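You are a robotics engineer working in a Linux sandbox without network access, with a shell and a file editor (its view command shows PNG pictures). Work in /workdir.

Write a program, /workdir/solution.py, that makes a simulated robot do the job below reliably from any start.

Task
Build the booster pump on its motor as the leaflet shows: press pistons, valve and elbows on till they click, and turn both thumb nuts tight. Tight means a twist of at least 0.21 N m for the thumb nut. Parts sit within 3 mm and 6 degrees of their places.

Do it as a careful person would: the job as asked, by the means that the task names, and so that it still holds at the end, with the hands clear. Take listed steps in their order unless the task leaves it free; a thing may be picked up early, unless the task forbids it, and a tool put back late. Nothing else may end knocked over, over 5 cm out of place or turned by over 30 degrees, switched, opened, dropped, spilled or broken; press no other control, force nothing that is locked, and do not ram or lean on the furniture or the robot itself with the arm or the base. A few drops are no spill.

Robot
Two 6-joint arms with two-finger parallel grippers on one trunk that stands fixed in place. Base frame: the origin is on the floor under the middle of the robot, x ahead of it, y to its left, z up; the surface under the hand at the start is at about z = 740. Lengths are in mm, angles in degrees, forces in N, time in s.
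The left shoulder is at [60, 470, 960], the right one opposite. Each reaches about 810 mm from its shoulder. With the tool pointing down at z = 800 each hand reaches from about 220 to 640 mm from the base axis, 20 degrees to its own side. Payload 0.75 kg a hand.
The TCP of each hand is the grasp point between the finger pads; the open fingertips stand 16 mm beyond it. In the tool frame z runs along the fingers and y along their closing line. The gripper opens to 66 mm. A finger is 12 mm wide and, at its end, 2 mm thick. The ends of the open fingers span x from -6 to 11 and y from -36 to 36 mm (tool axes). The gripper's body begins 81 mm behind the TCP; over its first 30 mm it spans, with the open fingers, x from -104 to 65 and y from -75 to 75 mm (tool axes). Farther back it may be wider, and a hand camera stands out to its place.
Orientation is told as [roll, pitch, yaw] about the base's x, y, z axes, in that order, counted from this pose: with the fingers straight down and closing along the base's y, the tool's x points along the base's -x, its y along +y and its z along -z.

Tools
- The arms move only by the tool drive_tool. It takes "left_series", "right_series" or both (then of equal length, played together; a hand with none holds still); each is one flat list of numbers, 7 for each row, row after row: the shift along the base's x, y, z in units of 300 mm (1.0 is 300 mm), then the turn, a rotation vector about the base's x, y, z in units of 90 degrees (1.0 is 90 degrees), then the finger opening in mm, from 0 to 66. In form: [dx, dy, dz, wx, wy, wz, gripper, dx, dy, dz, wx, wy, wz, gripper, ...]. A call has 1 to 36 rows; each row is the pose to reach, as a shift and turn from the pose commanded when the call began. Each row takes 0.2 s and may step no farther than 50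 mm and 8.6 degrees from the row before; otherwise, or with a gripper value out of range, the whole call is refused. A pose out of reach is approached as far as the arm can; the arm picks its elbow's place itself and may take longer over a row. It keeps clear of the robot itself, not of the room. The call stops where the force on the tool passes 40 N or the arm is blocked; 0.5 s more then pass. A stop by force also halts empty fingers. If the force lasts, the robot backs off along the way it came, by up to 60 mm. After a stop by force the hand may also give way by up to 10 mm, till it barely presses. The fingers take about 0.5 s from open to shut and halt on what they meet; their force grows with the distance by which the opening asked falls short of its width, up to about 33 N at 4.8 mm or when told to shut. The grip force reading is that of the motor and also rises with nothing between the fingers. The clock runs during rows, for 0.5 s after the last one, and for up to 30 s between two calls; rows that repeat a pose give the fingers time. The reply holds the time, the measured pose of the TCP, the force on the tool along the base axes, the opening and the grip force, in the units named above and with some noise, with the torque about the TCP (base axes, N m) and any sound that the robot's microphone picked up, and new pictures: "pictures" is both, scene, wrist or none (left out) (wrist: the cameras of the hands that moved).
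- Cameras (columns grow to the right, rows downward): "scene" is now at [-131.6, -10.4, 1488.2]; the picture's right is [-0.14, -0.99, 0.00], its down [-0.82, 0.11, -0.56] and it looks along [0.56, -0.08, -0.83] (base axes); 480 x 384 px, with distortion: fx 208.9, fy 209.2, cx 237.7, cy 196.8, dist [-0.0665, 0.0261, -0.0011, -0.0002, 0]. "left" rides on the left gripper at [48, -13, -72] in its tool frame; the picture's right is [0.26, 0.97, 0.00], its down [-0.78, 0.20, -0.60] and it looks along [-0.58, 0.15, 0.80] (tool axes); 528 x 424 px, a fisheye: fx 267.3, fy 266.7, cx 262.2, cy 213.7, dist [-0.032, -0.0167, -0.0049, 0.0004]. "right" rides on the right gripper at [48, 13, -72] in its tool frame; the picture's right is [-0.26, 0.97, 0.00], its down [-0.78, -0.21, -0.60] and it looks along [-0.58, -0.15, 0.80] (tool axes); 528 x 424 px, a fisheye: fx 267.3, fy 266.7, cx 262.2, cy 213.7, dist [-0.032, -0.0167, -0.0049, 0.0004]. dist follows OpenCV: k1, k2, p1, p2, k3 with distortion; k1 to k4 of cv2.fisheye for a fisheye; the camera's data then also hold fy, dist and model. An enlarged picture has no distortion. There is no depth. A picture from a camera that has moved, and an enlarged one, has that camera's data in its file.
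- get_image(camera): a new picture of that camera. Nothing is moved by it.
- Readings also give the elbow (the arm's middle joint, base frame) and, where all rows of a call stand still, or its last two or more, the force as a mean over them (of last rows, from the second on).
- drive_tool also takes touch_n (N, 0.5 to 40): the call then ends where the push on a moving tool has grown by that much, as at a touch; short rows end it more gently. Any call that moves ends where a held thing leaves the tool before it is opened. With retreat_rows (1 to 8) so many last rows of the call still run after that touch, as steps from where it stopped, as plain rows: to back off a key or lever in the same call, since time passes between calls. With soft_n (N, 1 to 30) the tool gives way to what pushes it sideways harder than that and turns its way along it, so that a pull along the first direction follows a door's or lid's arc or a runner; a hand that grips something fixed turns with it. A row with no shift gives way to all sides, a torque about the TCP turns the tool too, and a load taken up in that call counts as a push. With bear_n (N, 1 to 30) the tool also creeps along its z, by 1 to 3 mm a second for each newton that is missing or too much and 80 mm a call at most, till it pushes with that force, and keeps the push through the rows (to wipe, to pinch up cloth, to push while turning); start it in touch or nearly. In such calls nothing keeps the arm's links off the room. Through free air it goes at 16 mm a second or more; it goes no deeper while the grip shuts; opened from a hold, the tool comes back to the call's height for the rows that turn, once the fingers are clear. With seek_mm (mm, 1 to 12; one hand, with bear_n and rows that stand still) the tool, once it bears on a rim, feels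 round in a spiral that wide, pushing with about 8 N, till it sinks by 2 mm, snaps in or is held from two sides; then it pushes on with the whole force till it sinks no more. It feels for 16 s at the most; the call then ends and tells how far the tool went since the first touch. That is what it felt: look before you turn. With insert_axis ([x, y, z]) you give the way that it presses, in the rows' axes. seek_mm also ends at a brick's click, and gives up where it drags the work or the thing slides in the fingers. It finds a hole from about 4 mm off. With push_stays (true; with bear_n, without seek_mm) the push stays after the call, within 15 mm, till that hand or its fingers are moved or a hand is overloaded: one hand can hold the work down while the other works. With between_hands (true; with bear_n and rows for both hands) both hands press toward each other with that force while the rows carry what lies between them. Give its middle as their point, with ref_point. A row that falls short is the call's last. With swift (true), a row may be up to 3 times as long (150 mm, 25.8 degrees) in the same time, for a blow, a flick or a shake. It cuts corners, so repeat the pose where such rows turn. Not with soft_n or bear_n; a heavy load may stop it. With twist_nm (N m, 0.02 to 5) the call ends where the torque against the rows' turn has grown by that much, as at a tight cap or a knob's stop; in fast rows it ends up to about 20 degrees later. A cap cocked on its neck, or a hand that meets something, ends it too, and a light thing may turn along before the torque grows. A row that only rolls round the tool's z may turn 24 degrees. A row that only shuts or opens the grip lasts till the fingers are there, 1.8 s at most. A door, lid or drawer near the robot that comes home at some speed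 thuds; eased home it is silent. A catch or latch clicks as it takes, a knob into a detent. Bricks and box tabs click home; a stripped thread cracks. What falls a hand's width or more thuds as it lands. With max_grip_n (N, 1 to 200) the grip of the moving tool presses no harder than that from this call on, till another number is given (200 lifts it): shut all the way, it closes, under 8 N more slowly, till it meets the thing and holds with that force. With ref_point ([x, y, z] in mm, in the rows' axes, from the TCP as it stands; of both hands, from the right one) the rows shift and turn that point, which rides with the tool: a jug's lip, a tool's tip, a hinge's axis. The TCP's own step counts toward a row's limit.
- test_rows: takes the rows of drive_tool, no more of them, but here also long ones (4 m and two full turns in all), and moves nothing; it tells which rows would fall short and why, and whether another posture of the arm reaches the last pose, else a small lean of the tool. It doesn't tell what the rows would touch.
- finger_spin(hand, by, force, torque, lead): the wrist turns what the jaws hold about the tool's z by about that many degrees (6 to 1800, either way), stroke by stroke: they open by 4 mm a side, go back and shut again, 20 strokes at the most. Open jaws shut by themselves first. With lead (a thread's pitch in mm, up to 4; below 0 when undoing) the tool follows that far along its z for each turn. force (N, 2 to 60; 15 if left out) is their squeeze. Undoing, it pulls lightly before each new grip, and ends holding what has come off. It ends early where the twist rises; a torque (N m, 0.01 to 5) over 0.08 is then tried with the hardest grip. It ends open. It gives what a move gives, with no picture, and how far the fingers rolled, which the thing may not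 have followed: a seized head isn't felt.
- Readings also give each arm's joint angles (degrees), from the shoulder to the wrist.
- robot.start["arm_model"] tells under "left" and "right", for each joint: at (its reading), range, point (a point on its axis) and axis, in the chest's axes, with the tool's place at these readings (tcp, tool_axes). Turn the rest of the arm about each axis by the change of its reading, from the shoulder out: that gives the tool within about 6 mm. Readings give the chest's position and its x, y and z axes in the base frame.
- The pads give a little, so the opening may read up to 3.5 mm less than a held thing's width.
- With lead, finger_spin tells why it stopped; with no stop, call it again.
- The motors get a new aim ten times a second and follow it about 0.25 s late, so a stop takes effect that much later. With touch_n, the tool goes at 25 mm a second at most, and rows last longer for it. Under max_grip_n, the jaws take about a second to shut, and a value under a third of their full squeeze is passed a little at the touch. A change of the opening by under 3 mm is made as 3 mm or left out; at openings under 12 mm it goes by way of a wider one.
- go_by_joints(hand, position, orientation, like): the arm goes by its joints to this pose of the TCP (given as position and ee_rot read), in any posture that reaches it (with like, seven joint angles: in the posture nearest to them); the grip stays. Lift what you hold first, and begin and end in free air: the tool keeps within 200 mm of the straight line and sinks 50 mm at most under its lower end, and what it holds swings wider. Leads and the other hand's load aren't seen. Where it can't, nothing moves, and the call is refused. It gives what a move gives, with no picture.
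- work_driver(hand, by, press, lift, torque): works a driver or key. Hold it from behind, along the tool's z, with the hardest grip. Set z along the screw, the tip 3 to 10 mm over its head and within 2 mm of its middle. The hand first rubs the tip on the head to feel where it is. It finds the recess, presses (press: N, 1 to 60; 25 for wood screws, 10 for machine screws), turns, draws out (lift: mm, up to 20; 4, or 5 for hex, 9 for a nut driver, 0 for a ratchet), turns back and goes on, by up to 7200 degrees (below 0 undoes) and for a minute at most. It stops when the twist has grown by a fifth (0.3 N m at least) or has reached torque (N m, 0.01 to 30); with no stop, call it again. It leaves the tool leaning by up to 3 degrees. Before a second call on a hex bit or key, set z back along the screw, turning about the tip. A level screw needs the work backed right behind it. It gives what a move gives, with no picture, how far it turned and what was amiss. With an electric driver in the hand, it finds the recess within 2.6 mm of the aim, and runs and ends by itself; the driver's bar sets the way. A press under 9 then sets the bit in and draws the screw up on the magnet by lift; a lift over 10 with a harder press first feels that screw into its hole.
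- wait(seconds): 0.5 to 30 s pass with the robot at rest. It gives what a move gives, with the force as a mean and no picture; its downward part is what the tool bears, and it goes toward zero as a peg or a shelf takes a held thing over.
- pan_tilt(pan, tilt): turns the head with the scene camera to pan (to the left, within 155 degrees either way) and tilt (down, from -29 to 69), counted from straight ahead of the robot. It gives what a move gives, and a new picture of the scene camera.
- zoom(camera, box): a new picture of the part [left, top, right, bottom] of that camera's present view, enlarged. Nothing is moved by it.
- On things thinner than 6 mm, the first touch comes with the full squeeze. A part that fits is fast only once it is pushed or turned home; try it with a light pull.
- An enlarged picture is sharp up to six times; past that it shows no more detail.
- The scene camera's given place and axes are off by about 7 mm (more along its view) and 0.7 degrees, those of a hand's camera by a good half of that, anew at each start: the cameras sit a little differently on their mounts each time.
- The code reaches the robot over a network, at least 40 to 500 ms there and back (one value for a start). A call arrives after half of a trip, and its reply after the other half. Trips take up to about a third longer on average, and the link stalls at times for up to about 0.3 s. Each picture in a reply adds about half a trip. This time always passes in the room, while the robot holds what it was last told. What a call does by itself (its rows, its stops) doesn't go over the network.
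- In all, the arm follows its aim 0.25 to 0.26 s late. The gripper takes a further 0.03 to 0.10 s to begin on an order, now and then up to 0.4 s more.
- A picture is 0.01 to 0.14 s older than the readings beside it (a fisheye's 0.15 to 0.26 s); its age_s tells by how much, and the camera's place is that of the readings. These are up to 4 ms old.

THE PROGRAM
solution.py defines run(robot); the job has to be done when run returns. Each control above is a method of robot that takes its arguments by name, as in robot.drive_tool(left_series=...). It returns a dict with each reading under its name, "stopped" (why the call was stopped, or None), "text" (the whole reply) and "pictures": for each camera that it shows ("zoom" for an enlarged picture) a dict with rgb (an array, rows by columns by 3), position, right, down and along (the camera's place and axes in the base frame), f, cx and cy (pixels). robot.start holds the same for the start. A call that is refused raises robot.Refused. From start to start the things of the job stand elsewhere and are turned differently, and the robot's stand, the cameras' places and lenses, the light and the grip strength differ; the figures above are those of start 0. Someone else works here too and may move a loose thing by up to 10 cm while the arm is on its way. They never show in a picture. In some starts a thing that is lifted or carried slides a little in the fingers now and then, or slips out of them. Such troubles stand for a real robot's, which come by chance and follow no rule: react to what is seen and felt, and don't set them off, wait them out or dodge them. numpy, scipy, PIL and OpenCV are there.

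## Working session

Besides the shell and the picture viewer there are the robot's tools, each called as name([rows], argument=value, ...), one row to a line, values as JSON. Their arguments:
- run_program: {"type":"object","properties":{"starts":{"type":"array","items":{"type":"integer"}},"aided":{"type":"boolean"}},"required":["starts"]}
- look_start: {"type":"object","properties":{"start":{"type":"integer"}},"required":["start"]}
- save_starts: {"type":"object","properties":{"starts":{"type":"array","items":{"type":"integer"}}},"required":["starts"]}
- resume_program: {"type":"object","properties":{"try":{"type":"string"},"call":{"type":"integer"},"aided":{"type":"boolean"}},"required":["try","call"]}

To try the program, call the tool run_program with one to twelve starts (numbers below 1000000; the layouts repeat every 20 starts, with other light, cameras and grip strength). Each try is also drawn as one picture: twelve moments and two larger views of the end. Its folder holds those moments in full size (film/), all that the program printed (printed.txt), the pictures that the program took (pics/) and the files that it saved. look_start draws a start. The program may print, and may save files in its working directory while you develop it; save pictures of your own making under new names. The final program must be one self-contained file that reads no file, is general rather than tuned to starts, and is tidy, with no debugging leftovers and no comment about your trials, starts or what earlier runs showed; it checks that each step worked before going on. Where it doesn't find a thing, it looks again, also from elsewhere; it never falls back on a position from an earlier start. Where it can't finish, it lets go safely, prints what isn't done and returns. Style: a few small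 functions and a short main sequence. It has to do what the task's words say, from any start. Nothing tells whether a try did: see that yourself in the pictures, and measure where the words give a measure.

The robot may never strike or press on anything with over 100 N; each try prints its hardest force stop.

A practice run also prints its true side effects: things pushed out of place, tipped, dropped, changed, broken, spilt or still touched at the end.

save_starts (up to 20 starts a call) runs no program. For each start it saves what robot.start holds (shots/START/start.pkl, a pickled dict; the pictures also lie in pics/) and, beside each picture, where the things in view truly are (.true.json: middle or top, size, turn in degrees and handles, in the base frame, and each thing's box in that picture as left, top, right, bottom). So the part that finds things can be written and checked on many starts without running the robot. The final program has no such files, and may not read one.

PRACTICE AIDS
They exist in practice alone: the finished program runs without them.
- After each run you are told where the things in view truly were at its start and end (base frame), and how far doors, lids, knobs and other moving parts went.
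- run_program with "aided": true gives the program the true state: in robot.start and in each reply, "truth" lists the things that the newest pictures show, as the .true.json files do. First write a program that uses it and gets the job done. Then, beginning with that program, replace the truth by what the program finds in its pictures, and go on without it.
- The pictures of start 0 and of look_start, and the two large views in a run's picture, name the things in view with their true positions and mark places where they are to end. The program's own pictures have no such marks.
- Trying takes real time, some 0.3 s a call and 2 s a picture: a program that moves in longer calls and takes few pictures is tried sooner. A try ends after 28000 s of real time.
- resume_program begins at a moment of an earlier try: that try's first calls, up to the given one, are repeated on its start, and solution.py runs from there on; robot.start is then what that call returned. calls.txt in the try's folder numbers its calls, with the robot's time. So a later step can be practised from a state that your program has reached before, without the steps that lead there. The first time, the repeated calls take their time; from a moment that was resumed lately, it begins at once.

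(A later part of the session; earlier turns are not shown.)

```bash
cd /workdir && cat src/a_geometry.py src/b_parts.py src/c_kinematics.py src/d_belief.py
```

```text
"""Builds the booster pump on its motor in the order of the leaflet.

The parts are found by fitting their outlines to enlarged pictures. One Kalman filter holds
their poses together with the errors of the arms and the cameras. Lengths are in mm, angles
in degrees, forces in N.
"""
import collections
import functools
import itertools

import cv2
import numpy as np
from numpy.linalg import inv, norm, solve
from scipy.spatial import ConvexHull
from scipy.spatial.transform import Rotation


class Trouble(Exception):
    """A step did not work."""


# ---------------------------------------------------------------- poses

def pose(rotation, position):
    T = np.eye(4)
    T[:3, :3], T[:3, 3] = rotation, position
    return T


def at(x=0, y=0, z=0, yaw=0):
    c, s = np.cos(np.radians(yaw)), np.sin(np.radians(yaw))
    return np.array([[c, -s, 0, x], [s, c, 0, y], [0, 0, 1, z], [0, 0, 0, 1.0]])


def pitched(angle):
    c, s = np.cos(np.radians(angle)), np.sin(np.radians(angle))
    return np.array([[c, 0, s, 0], [0, 1, 0, 0], [-s, 0, c, 0], [0, 0, 0, 1.0]])


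def rolled(angle):
    c, s = np.cos(np.radians(angle)), np.sin(np.radians(angle))
    return np.array([[1, 0, 0, 0], [0, c, -s, 0], [0, s, c, 0], [0, 0, 0, 1.0]])


def twist(v):
    """The pose of a shift and a rotation vector."""
    return pose(cv2.Rodrigues(np.radians(np.array(v[3:], float)))[0], v[:3])


def untwist(T):
    return np.r_[T[:3, 3], Rotation.from_matrix(T[:3, :3]).as_rotvec(degrees=True)]


def small(T):
    """Like untwist, for a pose that is hardly turned."""
    return np.r_[T[:3, 3], np.degrees([T[2, 1] - T[1, 2], T[0, 2] - T[2, 0], T[1, 0] - T[0, 1]]) / 2]


def carried(T):
    """Turns a small motion in a frame's axes into that of a frame which rides on it at T."""
    R, (x, y, z) = T[:3, :3].T, np.radians(T[:3, 3])
    return np.block([[R, R @ [[0, z, -y], [-z, 0, x], [y, -x, 0]]], [np.zeros((3, 3)), R]])


def moved(T, points):
    return np.asarray(points, float) @ T[:3, :3].T + T[:3, 3]


def yaw_of(T):
    return np.degrees(np.arctan2(T[1, 0] - T[0, 1], T[0, 0] + T[1, 1]))


def tilt_of(T):
    return np.degrees(np.arccos(np.clip(T[2, 2], -1, 1)))


def wrap(angle, period=360):
    return (angle + period / 2) % period - period / 2


def compass(step):
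    angles = np.radians(np.arange(0, 360, step))
    return np.c_[np.cos(angles), np.sin(angles)]


# ---------------------------------------------------------------- shapes

class Solid:
    """A convex solid, given by its planes, with points and directions along its edges."""
    planes = None
    points = tangents = np.zeros((0, 3))

    def edges(self, eye):
        return self.points, self.tangents

    def distance(self, points):
        return (points @ self.planes[:, :3].T + self.planes[:, 3]).max(-1)

    def hides(self, points, eye, margin):
        if self.planes is None:
            return np.zeros(len(points), bool)
        a = points @ self.planes[:, :3].T + self.planes[:, 3] - margin
        b = self.planes[:, :3] @ eye + self.planes[:, 3] - margin
        t = a / (a - b + 1e-12)
        return (b > 0).any() & ~((a > 0) & (b > 0)).any(1) & (np.where(a > 0, t, 0).max(1) < np.where(b > 0, t, 1).min(1))


class Hull(Solid):
    """The hull of some corners; lines are the pairs of corners that show as edges."""

    def __init__(self, corners, lines=()):
        self.skin = corners = np.array(corners, float)
        self.planes = np.unique(ConvexHull(corners).equations.round(6), axis=0)
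        for i, j in lines:
            along = corners[j] - corners[i]
            count = int(np.ceil(norm(along) / 1.5))
            self.points = np.vstack([self.points, corners[i] + np.outer((np.arange(count) + .5) / count, along)])
            self.tangents = np.vstack([self.tangents, np.tile(along / norm(along), (count, 1))])


class Prism(Solid):
    """The hull of some discs (x, y, radius), drawn out from one height to another.

    shown names the edges to look for: t for the top rim, b for the bottom rim, s for the sides.
    """

    def __init__(self, discs, low, high, shown="tbs", place=np.eye(4), step=2.0):
        discs, rays, sides = np.array(discs, float), compass(2), compass(10)
        outer = discs[np.argmax(rays @ discs[:, :2].T + discs[:, 2], 1)]
        self.outline = outer[:, :2] + outer[:, 2:] * rays
        self.shown, self.place = shown, place
        self.heights = low + (high - low) * (lambda n: (np.arange(n) + .5) / n)(max(2, round((high - low) / step)))
        rim, along = self.along_rim(step)
        levels = [z for letter, z in (("t", high), ("b", low)) if letter in shown]
        if levels:
            self.points = moved(place, np.vstack([np.c_[rim, np.full(len(rim), z)] for z in levels]))
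            self.tangents = np.tile(np.c_[along, np.zeros(len(rim))], (len(levels), 1)) @ place[:3, :3].T
        levels = np.linspace(low, high, 2 + int((high - low) / 6))
        self.skin = moved(place, np.vstack([np.c_[rim, np.full(len(rim), z)] for z in levels]))
        if high > low:
            walls = np.c_[sides, np.zeros(len(sides)), -(self.outline @ sides.T).max(0)]
            self.planes = np.vstack([walls, [0, 0, 1, -high], [0, 0, -1, low]]) @ inv(place)

    def along_rim(self, step):
        loop = np.vstack([self.outline, self.outline[:1]])
        length = np.r_[0, np.cumsum(norm(np.diff(loop, axis=0), axis=1))]
        count = max(8, round(length[-1] / step))
        stations = (np.arange(count) + .5) * length[-1] / count
        before, rim, after = (np.stack([np.interp((stations + d) % length[-1], length, c) for c in loop.T], 1)
                              for d in (-.2, 0, .2))
        return rim, (after - before) / norm(after - before, axis=1)[:, None]

    def edges(self, eye):
        if "s" not in self.shown:
            return self.points, self.tangents
        rays = self.outline - moved(inv(self.place), eye)[:2]
        ahead = rays.mean(0)
        bearing = np.arctan2(rays @ [-ahead[1], ahead[0]], rays @ ahead)
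        sides = [[*self.outline[i], z] for i in (bearing.argmin(), bearing.argmax()) for z in self.heights]
        return (np.vstack([self.points, moved(self.place, sides)]),
                np.vstack([self.tangents, np.tile(self.place[:3, 2], (len(sides), 1))]))


def rod(radius, low, high, shown="tbs", x=0, y=0, **more):
    return Prism([(x, y, radius)], low, high, shown, **{"step": 1.2 if radius < 15 else 2.0, **more})


def ring(radius, z, x=0, y=0):
    return rod(radius, z, z, "t", x, y)


def box(xs, ys, zs):
    return Hull(list(itertools.product(xs, ys, zs)))


# ---------------------------------------------------------------- the parts and the gripper

TABLE_Z, TRAY_DEPTH, STAND_HEIGHT = 740, 4, 12
FLANGE_Z = TABLE_Z + 111.4
STUDS, STUD_TIP = (-42, 42), 73.5
OVAL = [(0, 0, 28)] + [(x, 0, 10) for x in STUDS]
PEGS = [(10.6 * x, 10.6 * y) for x in (-1, 1) for y in (-1, 1)]
SPIGOTS = (-17, 17)
WHITE, PALE, GREY, DARK, BLACK = (228, 232, 232), (165, 170, 172), (108, 110, 108), (64, 68, 72), (46, 48, 51)
ORANGE, YELLOW, BRASS, RED, BLUE = (180, 97, 35), (175, 148, 34), (117, 92, 27), (145, 46, 42), (62, 115, 200)
SIDEWAYS = at(z=23.4) @ pitched(90)


def plate(height, shown="tb"):
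    return [Prism(OVAL, 0, height, shown)] + [ring(3.6, height, x) for x in STUDS]


class Kind:
    """What is known of a sort of part. Its origin is the middle of its underside.

    period: the turn after which it is the same again (0: round)
    paint: pairs of a colour and the points that have it
    width, grip_z, shut: where it is held, and the opening to ask for
    """

    def __init__(self, name, solids, period, paint, width=56, grip_z=0, shut=0, rests=TRAY_DEPTH,
                 headings=None, walls=(0,)):
        self.name, self.solids, self.period, self.paint = name, solids, period, paint
        self.width, self.grip_z, self.shut, self.rests = width, grip_z, shut, rests
        self.headings = headings or {0: [0], 90: range(0, 90, 15), 180: range(-21, 22, 7)}[period]
        self.walls, self.ajar = walls, max(width + 3.5, 13)
        self.skin = np.vstack([s.skin for s in solids if s.planes is not None])
        self.radius = norm(self.skin[:, :2], axis=1).max()
        self.height = self.skin[:, 2].max()


def spots(radius, z, x=0, y=0):
    return np.c_[compass(45) * radius + [x, y], np.full(8, z + .5)]


def lobes(z):
    return np.vstack([spots(4, z, 31), spots(4, z, -31)])


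MOTOR = Kind("motor", [
    Prism(OVAL, -7.8, 0, "tb"), rod(35, -16.2, -8.5, "tb"), rod(33.4, -94.3, -16.2, "s", step=4),
    Prism([(78 * x, 58.7 * y, 1) for x in (-1, 1) for y in (-1, 1)], -111, -101.4, "t", step=5),
    rod(3.9, 0, 10, "bs"), ring(2.9, 10.7),
    *(s for x in STUDS for s in (rod(2.75, 0, 57, "s", x, step=2), rod(3, 57, STUD_TIP - 1, "s", x),
                                 ring(2, STUD_TIP, x), ring(3.65, 0, x), rod(3.8, -101, -98, "t", x * 1.567)))],
    180, [(PALE, lobes(0)), (DARK, spots(50, -101))], rests=FLANGE_Z - TABLE_Z)
BEARING = Kind("cam bearing", [rod(12, 0, 11.3, "bs"), *(ring(r, 11.7) for r in (11.4, 10.16, 7.22, 4.27))],
               0, [(GREY, spots(6, 12))], width=24, grip_z=3)
WOBBLE = Kind("wobble plate", [rod(20.5, 0, 15.7), *(ring(r, 15.9, x * 1.045, y * 1.045) for x, y in PEGS for r in (2, 4.1))],
              90, [(ORANGE, spots(9, 16))], width=41, grip_z=4)
HOUSING = Kind("drive housing", [*plate(19.6), ring(21.85, 19.6)], 180, [(WHITE, lobes(20))], grip_z=6)
DIAPHRAGM = Kind("diaphragm", [*plate(3, "t"), *(rod(2.6, 3, 8.5, "tbs", x, y) for x, y in PEGS)],
                 180, [(DARK, np.vstack([lobes(3), spots(5, 3)]))], grip_z=-4, rests=STAND_HEIGHT)
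PISTON = Kind("piston", [rod(7, 0, 9.2, "bs"), ring(6.4, 9.8)], 0, [(YELLOW, spots(3.5, 10))], width=14, grip_z=4)
VALVE_PLATE = Kind("valve plate", [*plate(15), rod(2.9, 15, 20, "bs"), *(ring(1.5, 15, x, y) for x, y in 17 * compass(30))],
                   180, [(WHITE, lobes(15)), (WHITE, spots(11, 15))], grip_z=4)
VALVE = Kind("outlet valve", [rod(11, 0, 1.2, "t"), rod(6.45, 1.2, 10.7, "ts"), ring(5.55, 11.5)], 0, [(RED, spots(3.5, 11))],
             width=12.9, grip_z=3.5, shut=8.5)
GASKET = Kind("head gasket", [*plate(2, "t"), ring(21.8, 2)], 180, [(BLUE, lobes(2))],
              width=6.2, grip_z=-2.5, rests=STAND_HEIGHT, walls=(-24.9, 24.9))
HEAD = Kind("pump head", [*plate(17.8), *(s for y in SPIGOTS for s in (
    rod(10.6, 17.8, 23.3, "t", 0, y), rod(4.75, 23.3, 35.5, "bs", 0, y), ring(2.6, 37, 0, y)))],
    180, [(BLACK, lobes(18)), (GREY, np.vstack([spots(7.5, 23, 0, y) for y in SPIGOTS]))], grip_z=5)
NUT = Kind("thumb nut", [rod(14.1, 4, 14, "tbs"), rod(6, 0, 4, ""), ring(3.25, 14)], 0, [(BRASS, spots(9, 14))],
           width=28.4, grip_z=4)
ELBOW = Kind("elbow", [rod(9.7, 0, 33, "bs"), ring(8.8, 34), rod(9.7, 8, 26.3, "ts", place=SIDEWAYS),
                       rod(8.1, 26.3, 29.3, "t", place=SIDEWAYS)],
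             360, [(PALE, np.vstack([spots(4, 34), spots(3, 33, 17)]))], width=19.4, grip_z=20,
             headings=[h + d for h in (0, 180) for d in (-12, 0, 12)])

TIP = at(3.3, 0, 16.3)
FINGER = [(-4.9, 0, 0), (4.85, 0, 0), (4.8, 1.8, 0), (-4.9, 1.75, 0),
          (-18.85, 3.8, -36), (11.85, 3.8, -36), (11.85, 17.9, -36), (-18.85, 17.8, -36)]
FINGER_BASE = [(x, y, z) for x in (-33, 22) for y, z in ((6, -72), (29, -72), (7, -96), (28, -96))]
PALM = [box((-35, 28), (-76, 76), (-130, -85)), box((-120, -35), (-24, 24), (-160, -98)),
        box((28, 62), (-26, 26), (-110, -84)), box((-42, 30), (-32, 32), (-230, -130))]


@functools.lru_cache(256)
def gripper(opening):
    """The gripper's solids; its origin is the middle between the fingertips."""
    lines = [(0, 1), (1, 2), (2, 3), (0, 4), (1, 5), (2, 6), (3, 7)]
    solids = []
    for side in (-1, 1):
        tip, base = ((np.array(c) + [0, opening / 2, 0]) * [1, side, 1] for c in (FINGER, FINGER_BASE))
        solids += [Hull(tip, lines), Hull(np.vstack([tip[4:], base]))]
    return solids + PALM


# ---------------------------------------------------------------- the arm's joints

UPPER_ARM, FOREARM, HAND = np.hypot(59.55, 300), 300, 200
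CRANK = np.degrees(np.arctan2(59.55, 300))
LONGEST_REACH = 594
LOWEST, HIGHEST = np.array([[-170, -60, 15, -150, 14, -168], [170, 66, 160, 150, 120, 168]])
TOOL_AXES = pitched(90)
DOWN = pitched(180)


def leaning(heading, lean):
    """The tool's axes when its fingers point down and, by lean, toward a heading."""
    return at(yaw=heading) @ pitched(-lean) @ DOWN


class Linkage:
    """An arm's kinematics. The left arm's joints count mirrored."""

    def __init__(self, shoulder):
        self.shoulder = np.array(shoulder)
        self.sense = np.where([1, 0, 0, 1, 0, 1], -np.sign(shoulder[1]), 1)

    def forward(self, joints):
        waist, lift, elbow, roll, bend, spin = joints * self.sense
        return (at(*self.shoulder, waist) @ pitched(lift) @ at(59.55, 0, 300) @ pitched(elbow - 90) @ at(FOREARM)
                @ rolled(roll) @ pitched(bend) @ at(HAND) @ rolled(spin) @ TOOL_AXES)

    def inverse(self, T):
        wrist = T[:3, 3] - HAND * T[:3, 2] - self.shoulder
        reach = min(norm(wrist), UPPER_ARM + FOREARM - .01)
        waist = np.degrees(np.arctan2(wrist[1], wrist[0]))
        inner = np.arccos(np.clip((UPPER_ARM ** 2 + reach ** 2 - FOREARM ** 2) / (2 * UPPER_ARM * reach), -1, 1))
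        outer = np.arccos(np.clip((reach ** 2 - UPPER_ARM ** 2 - FOREARM ** 2) / (2 * UPPER_ARM * FOREARM), -1, 1))
        lift = np.degrees(np.arctan2(norm(wrist[:2]), wrist[2]) - inner) - CRANK
        elbow = np.degrees(outer) + CRANK
        R = (at(yaw=waist) @ pitched(lift + elbow - 90)).T @ T @ TOOL_AXES.T
        hand = np.degrees([np.arctan2(R[1, 0], -R[2, 0]), np.arccos(np.clip(R[0, 0], -1, 1)), np.arctan2(R[0, 1], R[0, 2])])
        return np.r_[waist, lift, elbow, hand] * self.sense

    def jacobian(self, joints):
        """How the tool moves, in its own axes, for a degree at each joint."""
        back = inv(self.forward(joints))
        return np.array([small(back @ self.forward(joints + step)) for step in np.eye(6) * 1e-3]).T * 1e3

    def heading(self, point):
        return np.degrees(np.arctan2(point[1] - self.shoulder[1], point[0] - self.shoulder[0]))


# ---------------------------------------------------------------- where things are

def spread(shift, turn):
    """Standard deviations of a pose; each is one number or three."""
    return np.r_[np.broadcast_to(shift, 3), np.broadcast_to(turn, 3)].astype(float)


class Belief:
    """A Kalman filter of the errors of all frames, six numbers for each."""

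    def __init__(self):
        self.frames, self.cov = [], np.zeros((0, 0))

    def add(self, frame):
        self.frames.append(frame)
        self.cov = np.pad(self.cov, (0, 6))
        return slice(len(self.cov) - 6, len(self.cov))

    def learn(self, H, information, pull):
        """Takes in a measurement of H times the errors; pull is its information times its value."""
        cross = self.cov @ H.T
        gain = cross @ inv(np.eye(6) + information @ H @ cross)
        step = gain @ pull
        self.cov -= gain @ information @ cross.T
        self.cov = (self.cov + self.cov.T) / 2 + np.diag((.04 * step) ** 2)
        for frame in self.frames:
            frame.correct(step[frame.slot])


class Frame:
    """A pose in a parent frame, or in the room."""

    def __init__(self, belief, parent, local, doubt):
        self.belief, self.slot = belief, belief.add(self)
        self.put(parent, local, doubt)

    def put(self, parent, local, doubt):
        self.parent, self.local = parent, local
        self.belief.cov[self.slot] = self.belief.cov[:, self.slot] = 0
        self.loosen(doubt)

    @property
    def T(self):
        return self.parent.T @ self.local if self.parent else self.local

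    def jacobian(self):
        J = carried(self.local) @ self.parent.jacobian() if self.parent else np.zeros((6, len(self.belief.cov)))
        J[:, self.slot] += np.eye(6)
        return J

    def correct(self, step):
        self.local = self.local @ twist(step)

    def seen_from(self, other):
        """This frame's pose in another one, and how that depends on the errors."""
        if other is None:
            return self.T, self.jacobian()
        T = inv(other.T) @ self.T
        return T, self.jacobian() - carried(T) @ other.jacobian()

    def loosen(self, doubt, along=(0, 0, 0)):
        """Adds doubt along this frame's axes, and along a vector in the room."""
        vector = np.r_[np.dot(along, self.T[:3, :3]), 0, 0, 0] if any(along) else np.zeros(6)
        self.belief.cov[self.slot, self.slot] += np.diag(doubt ** 2) + np.outer(vector, vector)

    def ride_on(self, parent):
        self.local, H = self.seen_from(parent)
        self.parent, cov = parent, self.belief.cov
        cov[self.slot] = H @ cov
        cov[:, self.slot] = cov @ H.T

    def expect(self, other, T, doubt):
        """Takes in that this frame lies at about T in another one."""
        present, H = self.seen_from(other)
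        information = np.diag(doubt ** -2)
        self.belief.learn(H, information, information @ untwist(inv(present) @ T))


class Joints(Frame):
    """The true pose of a tool. Its errors are the offsets of the joints' readings."""

    def __init__(self, belief, linkage):
        super().__init__(belief, None, None, spread(1, (3, 2.5, 2.5)))
        self.linkage, self.read, self.offsets = linkage, np.zeros(6), np.zeros(6)

    @property
    def T(self):
        return self.linkage.forward(self.read + self.offsets)

    def jacobian(self):
        J = np.zeros((6, len(self.belief.cov)))
        J[:, self.slot] = self.linkage.jacobian(self.read + self.offsets)
        return J

    def correct(self, step):
        self.offsets = self.offsets + step


class Flex(Frame):
    """What the offsets do not explain. It changes as the arm moves."""
    DOUBT = spread(.6, .15)

    def __init__(self, belief, parent):
        super().__init__(belief, parent, np.eye(4), self.DOUBT)

    def fade(self, travel):
        kept = np.exp(-travel / 80)
        self.local = twist(kept * untwist(self.local))
        self.belief.cov[self.slot] *= kept
        self.belief.cov[:, self.slot] *= kept
        self.loosen(self.DOUBT * np.sqrt(1 - kept ** 2))


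class Part(Frame):
    def __init__(self, belief, kind):
        super().__init__(belief, None, np.eye(4), spread(0, 0))
        self.kind, self.solids = kind, kind.solids


class Fingers(Frame):
    def __init__(self, belief, parent):
        super().__init__(belief, parent, TIP, spread(.7, .2))
        self.opening = 66

    @property
    def solids(self):
        return gripper(round(self.opening, 1))
```

```bash
cd /workdir && cat src/e_vision.py src/f_robot.py
```

```text
# ---------------------------------------------------------------- pictures

def camera_pose(data):
    axes = np.array([data["right"], data["down"], data["along"]]).T
    return pose(Rotation.from_matrix(axes).as_matrix(), data["position"])


class Picture:
    """A picture without distortion, and how well shapes fit it. Poses are in the camera's frame."""
    WAYS = compass(22.5)[:8]

    def __init__(self, rgb, f, cx, cy):
        self.f, self.middle = f, np.array([cx, cy])
        self.image = cv2.GaussianBlur(rgb.astype(np.float32), (0, 0), .7)
        self.size = np.array(rgb.shape[1::-1])
        self.maps = {}

    def pixels(self, points):
        return points[..., :2] / points[..., 2:] * self.f + self.middle

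    def sample(self, uv):
        uv = uv.astype(np.float32)
        return cv2.remap(self.image, uv[..., 0], uv[..., 1], cv2.INTER_CUBIC, borderMode=cv2.BORDER_REPLICATE)

    def in_view(self, points, T, solids, others, border=4):
        """Which points of a shape at T are in the picture and hidden neither by it nor by others."""
        ahead, eye = moved(T, points), inv(T)[:3, 3]
        uv = self.pixels(ahead)
        seen = (ahead[:, 2] > 15) & ((uv > border) & (uv < self.size - 1 - border)).all(1)
        for solid in solids:
            seen[seen] = ~solid.hides(points[seen], eye, -.25)
        for place, shape, margin in others:
            back = inv(place)
            for solid in shape:
                seen[seen] = ~solid.hides(moved(back, ahead[seen]), back[:3, 3], margin)
        return seen

    def outline(self, solids, T, others=(), border=4):
        """The points and directions of the edges in view."""
        points, tangents = (np.vstack(each) for each in zip(*(s.edges(inv(T)[:3, 3]) for s in solids)))
        seen = self.in_view(points, T, solids, others, border)
        return points[seen], tangents[seen]

    def project(self, points, tangents, T):
        uv = self.pixels(moved(T, points))
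        along = self.pixels(moved(T, points + .05 * tangents)) - uv
        return uv, along[:, ::-1] * [1, -1] / (norm(along, axis=1)[:, None] + 1e-12)

    def nearest_edges(self, uv, normals, reach):
        """How far along each normal an edge lies, and how strong it is."""
        steps = np.arange(-reach - 1.5, reach + 1.6, .5)
        line, aside = uv[:, None] + steps[:, None] * normals[:, None], (normals[:, ::-1] * [1.2, -1.2])[:, None]
        left, middle, right = (self.sample(line + k * aside) for k in (-1, 0, 1))
        profile = (left + middle + right) / 3
        slope = norm(profile[:, 2:] - profile[:, :-2], axis=2)
        before, peak, after, steps = slope[:, :-2], slope[:, 1:-1], slope[:, 2:], steps[2:-2]
        is_edge = (peak >= before) & (peak > after) & (peak > 2.5) & (peak > .7 * norm(left - right, axis=2)[:, 2:-2])
        merit = is_edge * np.sqrt(peak) * np.exp(-1.5 * (steps / reach) ** 2)
        best = np.arange(len(uv)), merit.argmax(1)
        bulge = np.minimum(before - 2 * peak + after, -1e-6)[best]
        return steps[best[1]] + np.clip(.25 * (before - after)[best] / bulge, -.5, .5), (peak * is_edge)[best]

    def edge_maps(self, shrink):
        """For each of eight ways: how much the shrunk picture has an edge across it."""
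        if shrink not in self.maps:
            image = cv2.GaussianBlur(self.image, (0, 0), .5 * shrink)[::shrink, ::shrink]
            gx, gy = cv2.Sobel(image, -1, 1, 0) / 8, cv2.Sobel(image, -1, 0, 1) / 8
            slopes = np.array([norm(gx * c + gy * s, axis=2) for c, s in self.WAYS], np.float32)
            nearby = cv2.GaussianBlur(slopes.max(0), (0, 0), 2)
            clear = np.clip((slopes - np.roll(slopes, 4, 0)) / (nearby + 3), 0, 1)
            self.maps[shrink] = [np.pad(cv2.GaussianBlur(m, (0, 0), .8), 100, constant_values=.1) for m in clear]
        return self.maps[shrink]

    def colour_map(self, colour, shrink):
        if (colour, shrink) not in self.maps:
            self.maps[colour, shrink] = np.pad(likeness(self.image[::shrink, ::shrink], colour), 100)
        return self.maps[colour, shrink]

    def shifted(self, maps, uv, reach, shrink):
        """The mean of the maps, each at its pixel, for all shifts up to reach; gives the shifts too."""
        r = int(min(np.ceil(reach / shrink), 48))
        corners = np.clip((uv / shrink).round().astype(int), -50, self.size // shrink + 50) + 100 - r
        total = np.zeros((2 * r + 1, 2 * r + 1), np.float32)
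        for values, (x, y) in zip(maps, corners.tolist()):
            total += values[y:y + 2 * r + 1, x:x + 2 * r + 1]
        return np.dstack(np.mgrid[-r:r + 1, -r:r + 1][::-1]) * shrink, total / len(uv)

    def shifted_edges(self, points, tangents, T, reach, shrink):
        uv, normals = self.project(points, tangents, T)
        maps = self.edge_maps(shrink)
        return self.shifted([maps[way] for way in np.abs(normals @ self.WAYS.T).argmax(1)], uv, reach, shrink)

    def shifted_paint(self, paint, T, reach, shrink):
        return np.mean([self.shifted(itertools.repeat(self.colour_map(colour, shrink)), self.pixels(moved(T, points)),
                                     reach, shrink)[1] for colour, points in paint], 0)

    def slopes(self, points, T):
        """How the pixels of some points move with the pose."""
        return np.stack([self.pixels(moved(T @ twist(step), points)) - self.pixels(moved(T, points))
                         for step in np.eye(6) * 1e-3], -1) * 1e3

    def guesses(self, solids, T, cov, others):
        """The likeliest poses near T, from random ones each shifted over the picture."""
        points, tangents = self.outline(solids, T, others, border=-20)
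        if len(points) < 12:
            return []
        points, tangents = (a[::1 + len(points) // 150] for a in (points, tangents))
        slopes = self.slopes(points, T)
        H = slopes.mean(0)
        scatter = H @ cov @ H.T + np.eye(2)
        gain = cov @ H.T @ inv(scatter)
        rest = cov - gain @ H @ cov
        reach, warp = 3.5 * np.sqrt(np.trace(scatter)), np.sqrt(np.einsum("nij,jk,nik->", slopes, rest, slopes) / len(points))
        shrink = int(np.clip(max(reach / 48, warp / 4, self.f / T[2, 3] / 4) + .7, 1, 6))
        random, found = np.random.default_rng(0), []
        for i in range(int(np.clip(6 * (warp / shrink) ** 2, 1, 120))):
            step = random.multivariate_normal(np.zeros(6), rest, check_valid="ignore") * (i > 0)
            shifts, scores = self.shifted_edges(points, tangents, T @ twist(step), reach, shrink)
            scores -= .006 * ((shifts @ inv(scatter)) * shifts).sum(2)
            for _ in range(2):
                best = np.unravel_index(scores.argmax(), scores.shape)
                found.append((scores[best], T @ twist(step + gain @ shifts[best])))
                scores[norm(shifts - shifts[best], axis=2) < 3.5 * shrink] = -1
        found.sort(key=lambda each: -each[0])
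        return [(guess, 3 * shrink) for score, guess in found[:6] if score > .7 * found[0][0]]

    def refine(self, solids, start, reach, T, cov, others=()):
        """Fits a shape's edges from a start; T and cov are what is known beforehand."""
        prior, pose_now = inv(cov + 1e-6 * np.eye(6)), start
        close = max(1, .2 * self.f / T[2, 3])
        for turn, reach in enumerate(np.geomspace(max(reach, 2.5 * close), 2 * close, 6)):
            if turn % 3 == 0:
                points, tangents = self.outline(solids, pose_now, others)
            if len(points) < 12:
                return Fit(T, 0, 0, None, None)
            uv, normals = self.project(points, tangents, pose_now)
            offsets, strength = self.nearest_edges(uv, normals, reach)
            J, step = np.einsum("ni,nij->nj", normals, self.slopes(points, pose_now)), np.zeros(6)
            away = untwist(inv(T) @ pose_now)
            for _ in range(4):
                miss = offsets - J @ step
                weight = np.minimum(strength / 12, 1) / (1 + (miss / (.3 * reach)) ** 2) ** 2 / close ** 2
                step = solve(J.T * weight @ J + prior, J.T @ (weight * offsets) - prior @ away)
            pose_now = pose_now @ twist(step)
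        share, information = np.mean((strength > 0) & (abs(miss) < close)), J.T * weight @ J
        surprise = (away + step) @ prior @ (away + step)
        pull = information @ away + J.T @ (weight * offsets)
        return Fit(pose_now, share, share - .004 * surprise, *self.temper(information, pull, points, pose_now))

    def temper(self, information, pull, points, T):
        """Allows for the shapes being slightly off, which tells most along the line of sight."""
        middle = points.mean(0)
        size = 2 * np.sqrt(points.var(0).sum())
        sight = inv(T)[:3, 3] - middle
        errors = np.c_[np.diag(spread(.08, 8 / size + .03)), np.r_[sight * .25 / size, 0, 0, 0]]
        errors = carried(at(*-middle)) @ errors
        softer = inv(np.eye(6) + information @ errors @ errors.T)
        return softer @ information, softer @ pull

    def fit(self, solids, T, cov, others=()):
        fits = [self.refine(solids, guess, reach, T, cov, others) for guess, reach in self.guesses(solids, T, cov, others)]
        return max(fits, key=lambda fit: fit.merit, default=Fit(T, 0, 0, None, None))

    def painted(self, paint, T):
        """How well the colours of a part at T are there, from 0 to 1."""
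        return np.mean([np.median(likeness(self.sample(self.pixels(moved(T, points))[None]), colour))
                        for colour, points in paint])


def likeness(rgb, colour):
    red, green, blue = np.moveaxis(np.log((np.maximum(rgb, 0) + 8) / np.add(colour, 8)), -1, 0)
    return 1 / (1 + ((red - green) / .25) ** 2 + ((green - blue) / .35) ** 2 + (green / .6) ** 2)


Fit = collections.namedtuple("Fit", "T share merit information pull")


def stitched(tiles):
    """One picture from several enlargements by a camera that stood still."""
    f = min(tile["f"] for tile in tiles)
    lows = np.array([-np.array([t["cx"], t["cy"]]) * f / t["f"] for t in tiles])
    highs = lows + [np.array(t["rgb"].shape[1::-1]) * f / t["f"] for t in tiles]
    middle, size = -lows.min(0), np.ptp(np.vstack([lows, highs]), axis=0).astype(int).tolist()
    total = 0
    for tile, low in zip(tiles, lows):
        fade = np.outer(*(np.bartlett(n) for n in tile["rgb"].shape[:2]))[..., None] ** 2
        warp = np.c_[np.eye(2) * f / tile["f"], low + middle]
        total = total + cv2.warpAffine(np.dstack([tile["rgb"] * fade, fade]), warp, size)
    return Picture(total[..., :3] / (total[..., 3:] + 1e-12), f, *middle)


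def search(picture, camera, kind, place, extent):
    """Where a kind of part may stand upright in a rectangle of the table: scores and fits, the best first."""
    view, z = inv(camera), TABLE_Z + kind.rests
    scale = picture.f / moved(view, [*place, z])[2]
    shrink = int(np.clip(scale * np.interp(kind.radius, (7, 50), (.9, 1.6)) + .5, 1, 6))
    cells = [middle + half * ((np.arange(n) + .5) * 2 / n - 1)
             for middle, half, n in zip(place, extent, np.ceil(np.divide(extent, 35 * shrink / scale)))]
    found, kept = [], []
    for x, y, yaw in itertools.product(*cells, np.arange(0, kind.period or 1, np.interp(kind.radius, (20, 50), (15, 7.5)))):
        T = view @ at(x, y, z, yaw)
        points, tangents = picture.outline(kind.solids, T, border=-80)
        if len(points) < 12:
            continue
        shifts, scores = picture.shifted_edges(*(a[::1 + len(points) // 100] for a in (points, tangents)), T, 999, shrink)
        scores *= picture.shifted_paint(kind.paint, T, 999, shrink)
        peaks = np.flatnonzero(scores == cv2.dilate(scores, np.ones((9, 9))))
        for i in peaks[np.argsort(-scores.flat[peaks])[:5]]:
            ray = camera[:3, :3] @ [*(picture.pixels(T[:3, 3]) + shifts.reshape(-1, 2)[i] - picture.middle), picture.f]
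            found.append((scores.flat[i], camera[:3, 3] + ray * (z - camera[2, 3]) / ray[2], yaw))
    for score, spot, yaw in sorted(found, key=lambda each: -each[0])[:400]:
        if len(kept) < 14 and all(norm(spot - T[:3, 3]) > 10 or abs(wrap(yaw - yaw_of(T), kind.period or 1)) > 25 for T in kept):
            kept.append(at(*spot, yaw))
    fits = [picture.fit(kind.solids, view @ T, np.diag(spread((4, 4, 4), (1, 1, 5)) ** 2)) for T in kept]
    return sorted(((fit.share * picture.painted(kind.paint, fit.T), fit) for fit in fits), key=lambda each: -each[0])


# ---------------------------------------------------------------- cameras and arms

class Camera(Frame):
    def __init__(self, rig, name, parent, local, doubt):
        super().__init__(rig.belief, parent, local, doubt)
        self.rig, self.name, lens = rig, name, rig.robot.start["pictures"][name]
        self.size = np.array(lens["rgb"].shape[1::-1])
        self.matrix = np.array([[lens["f"], 0, lens["cx"]], [0, lens["fy"], lens["cy"]], [0, 0, 1]])
        self.dist, self.fisheye = np.array(lens["dist"], float), lens["model"] == "fisheye"

    def frame_around(self, points):
        """The corners of the part of the plain picture that shows some points."""
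        ahead = moved(inv(self.T), points)[None]
        ahead[..., 2] = np.maximum(ahead[..., 2], 10)
        project = cv2.fisheye.projectPoints if self.fisheye else cv2.projectPoints
        uv = project(ahead, np.zeros(3), np.zeros(3), self.matrix, self.dist)[0].reshape(-1, 2)
        return np.clip(uv.min(0), 0, self.size), np.clip(uv.max(0), 0, self.size)

    def zoom(self, middle, size):
        corner = np.clip(middle - size / 2, 0, self.size - size)
        return self.rig.robot.zoom(camera=self.name, box=np.r_[corner, corner + size].tolist())["pictures"]["zoom"]

    def picture(self, points, border=10):
        low, high = self.frame_around(points)
        tile = self.zoom((low + high) / 2, np.full(2, np.clip((high - low).max() + 2 * border, 90, 400)))
        return Picture(tile["rgb"], tile["f"], tile["cx"], tile["cy"])

    def panorama(self, points):
        low, high = self.frame_around(points)
        size = self.size / 4.8
        counts = np.maximum(np.ceil((high - low) / (.92 * size)), 1).astype(int)
        return stitched([self.zoom(low + (high - low) * (np.array(cell) + .5) / counts, size) for cell in np.ndindex(*counts)])


class Arm:
    """An arm and its hand. Each joint trails its command by a lead, and by its play against the way it last went."""
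    PLAY = np.array([.09, .4, .2, .12, .16, .12])
    NO_STEP = np.array([.03, .04, .06, .1, .08, .25])
    EASE = np.array([.12, .2, .12, .5, .5, 1])
    STIFFNESS = np.array([5, 5.5, 6, 2, 2.7, 1])

    def __init__(self, rig, side):
        start = rig.robot.start
        self.rig, self.side = rig, side
        self.linkage = Linkage(np.add(start["arm_model"][side]["point"][1], start["chest position"]).round())
        self.joints = Joints(rig.belief, self.linkage)
        self.wrist = Flex(rig.belief, self.joints)
        self.fingers = Fingers(rig.belief, self.wrist)
        mount = inv(self.read_pose(start)) @ camera_pose(start["pictures"][side])
        self.camera = Camera(rig, side, self.wrist, mount, spread(3, .45))
        self.take(start)
        self.command = self.aim = self.joints.read
        self.lead = self.way = np.zeros(6)
        self.opening, self.held = 66, None

    def read_pose(self, reply):
        turn = Rotation.from_euler("xyz", reply[self.side + "_ee_rot"], degrees=True)
        return pose(turn.as_matrix(), reply[self.side + "_position"]) @ DOWN

    def take(self, reply):
        before, self.joints.read = self.joints.read, self.linkage.inverse(self.read_pose(reply))
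        self.wrist.fade(1 + 4 * norm(self.joints.read - before))
        self.force, self.torque = np.array(reply[self.side + "_ft_force"]), np.array(reply[self.side + "_torque"])
        self.fingers.opening = reply[self.side + "_opening"]

    def joints_for(self, frame, T):
        """The readings at which a frame that rides on the hand is at T."""
        return self.linkage.inverse(T @ inv(frame.T) @ self.joints.T) - self.joints.offsets

    def send(self, aims, **options):
        """Commands some joint positions in turn; tells whether the call ran through."""
        steps = [self.command]
        for aim in aims:
            change = untwist(inv(self.linkage.forward(steps[-1])) @ self.linkage.forward(aim))
            count = int(max(norm(change[:3]) / 36, norm(change[3:]) / 7, abs(aim - steps[-1]).max() / 9)) + 1
            steps += list(np.linspace(steps[-1], aim, count + 1)[1:])
        for first in range(1, len(steps), 24):
            origin, poses = self.linkage.forward(self.command), [self.linkage.forward(q) for q in steps[first:first + 24]]
            rows = [[*(T - origin)[:3, 3] / 300, *untwist(T @ inv(origin))[3:] / 90, self.opening] for T in poses]
            reply = self.rig.call("drive_tool", **{self.side + "_series": np.ravel(rows).tolist()}, **options)
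            self.command = steps[first:first + 24][-1]
            if reply["stopped"] or "out of reach" in reply["text"]:
                self.command = self.aim = self.joints.read
                return False
        return True

    def follow(self, path, free=True, **options):
        """Goes through some joint readings. In free air it learns the lead anew."""
        aims = []
        for joints in path:
            moving = abs(joints - self.aim) > self.NO_STEP
            self.way, self.aim = np.where(moving, np.sign(joints - self.aim), self.way), np.where(moving, joints, self.aim)
            aims.append(joints + self.lead + self.way * self.PLAY)
        done = self.send(aims, **options)
        if done and free:
            self.learn_lead()
        return done

    def learn_lead(self):
        self.aim, self.lead = self.joints.read, self.command - self.joints.read - self.way * self.PLAY

    def line_to(self, frame, T, speed=20):
        """The joint readings along a straight line of a frame that rides on the hand; it slows toward the end."""
        here = frame.T
        change = untwist(inv(here) @ T)
        length = max(norm(change[:3]), 4 * norm(change[3:]))
        shares = 1 - np.linspace(1, 0, int(1.5 * length / speed) + 2 + (length > 6))[1:] ** 1.5
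        return [self.joints_for(frame, here @ twist(share * change)) for share in shares]

    def swing_to(self, frame, T, floor):
        """Like line_to, but by the joints. The shoulder keeps the frame over the height that floor gives for each place."""
        start, goal, here = self.joints.read, self.joints_for(frame, T), frame.T
        on_hand, path = (inv(self.joints.T) @ here)[:, 3], []
        count = int(max(norm((T - here)[:3, 3]) / 22, abs(goal - start).max() / 5)) + 3
        for share in (1 - np.cos(np.linspace(0, np.pi, count + 1)[1:])) / 2:
            joints = start + share * (goal - start)
            there = (self.linkage.forward(joints + self.joints.offsets) @ on_hand)[:3]
            lowest = max(floor(there), min(here[2, 3], T[2, 3]))
            joints[1] -= np.degrees(max(lowest - there[2], 0) / norm((there - self.linkage.shoulder)[:2]))
            path.append(joints)
        return path

    def move(self, path):
        if not self.follow(path):
            raise Trouble(f"the {self.side} arm was stopped")

    def go(self, frame, T):
        self.move(self.line_to(frame, T))

    def nudge(self, frame, T, height=1.):
        """A small step of an upright frame toward T, most of it by the light joints; height is how little that counts."""
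        here = frame.T
        J = carried(inv(self.joints.T) @ here @ pose(here[:3, :3].T, 0)) @ self.linkage.jacobian(self.joints.read + self.joints.offsets)
        off = np.r_[(T - here)[:3, 3], untwist(T @ inv(here))[3:]]
        J, off = (np.divide(a.T, (.3, .3, height, 1.2, 1.2, .6)).T for a in (J, off))
        self.move([self.joints.read + solve(J.T @ J + np.diag(self.EASE ** -2), J.T @ off)])

    def settle(self, frame, T, within, tries=4):
        """Corrects till a frame that rides on the hand is at T; its height counts less."""
        for _ in range(tries):
            aside = (frame.T - T)[:3, 3]
            if max(norm(aside[:2]) / within, abs(aside[2]) / (.6 + within), norm(untwist(inv(T) @ frame.T)[3:]) / 1.5) < 1:
                return
            self.nudge(frame, T, .6)

    def bear(self, rest, load):
        """A step toward pressing straight down with a load."""
        J = self.joints.T[:3, :3] @ self.linkage.jacobian(self.joints.read)[:3]
        self.send([self.command + np.degrees(J.T @ (self.force - rest.force - [0, 0, load])) / 1000 / self.STIFFNESS])

    def rest(self):
        """The readings in free air, to compare with later."""
        return Rest(self.force, self.torque, self.lead)

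    def load(self, rest):
        return (self.force - rest.force)[2]

    def relax(self, rest):
        self.aim, self.lead, self.way = self.joints.read, rest.lead, np.zeros(6)
        self.follow([self.aim], free=False)

    def grip(self, opening):
        self.opening = opening
        self.send([self.command] * 3)


Rest = collections.namedtuple("Rest", "force torque lead")


def within_limits(joints):
    return ((joints > LOWEST) & (joints < HIGHEST)).all()
```

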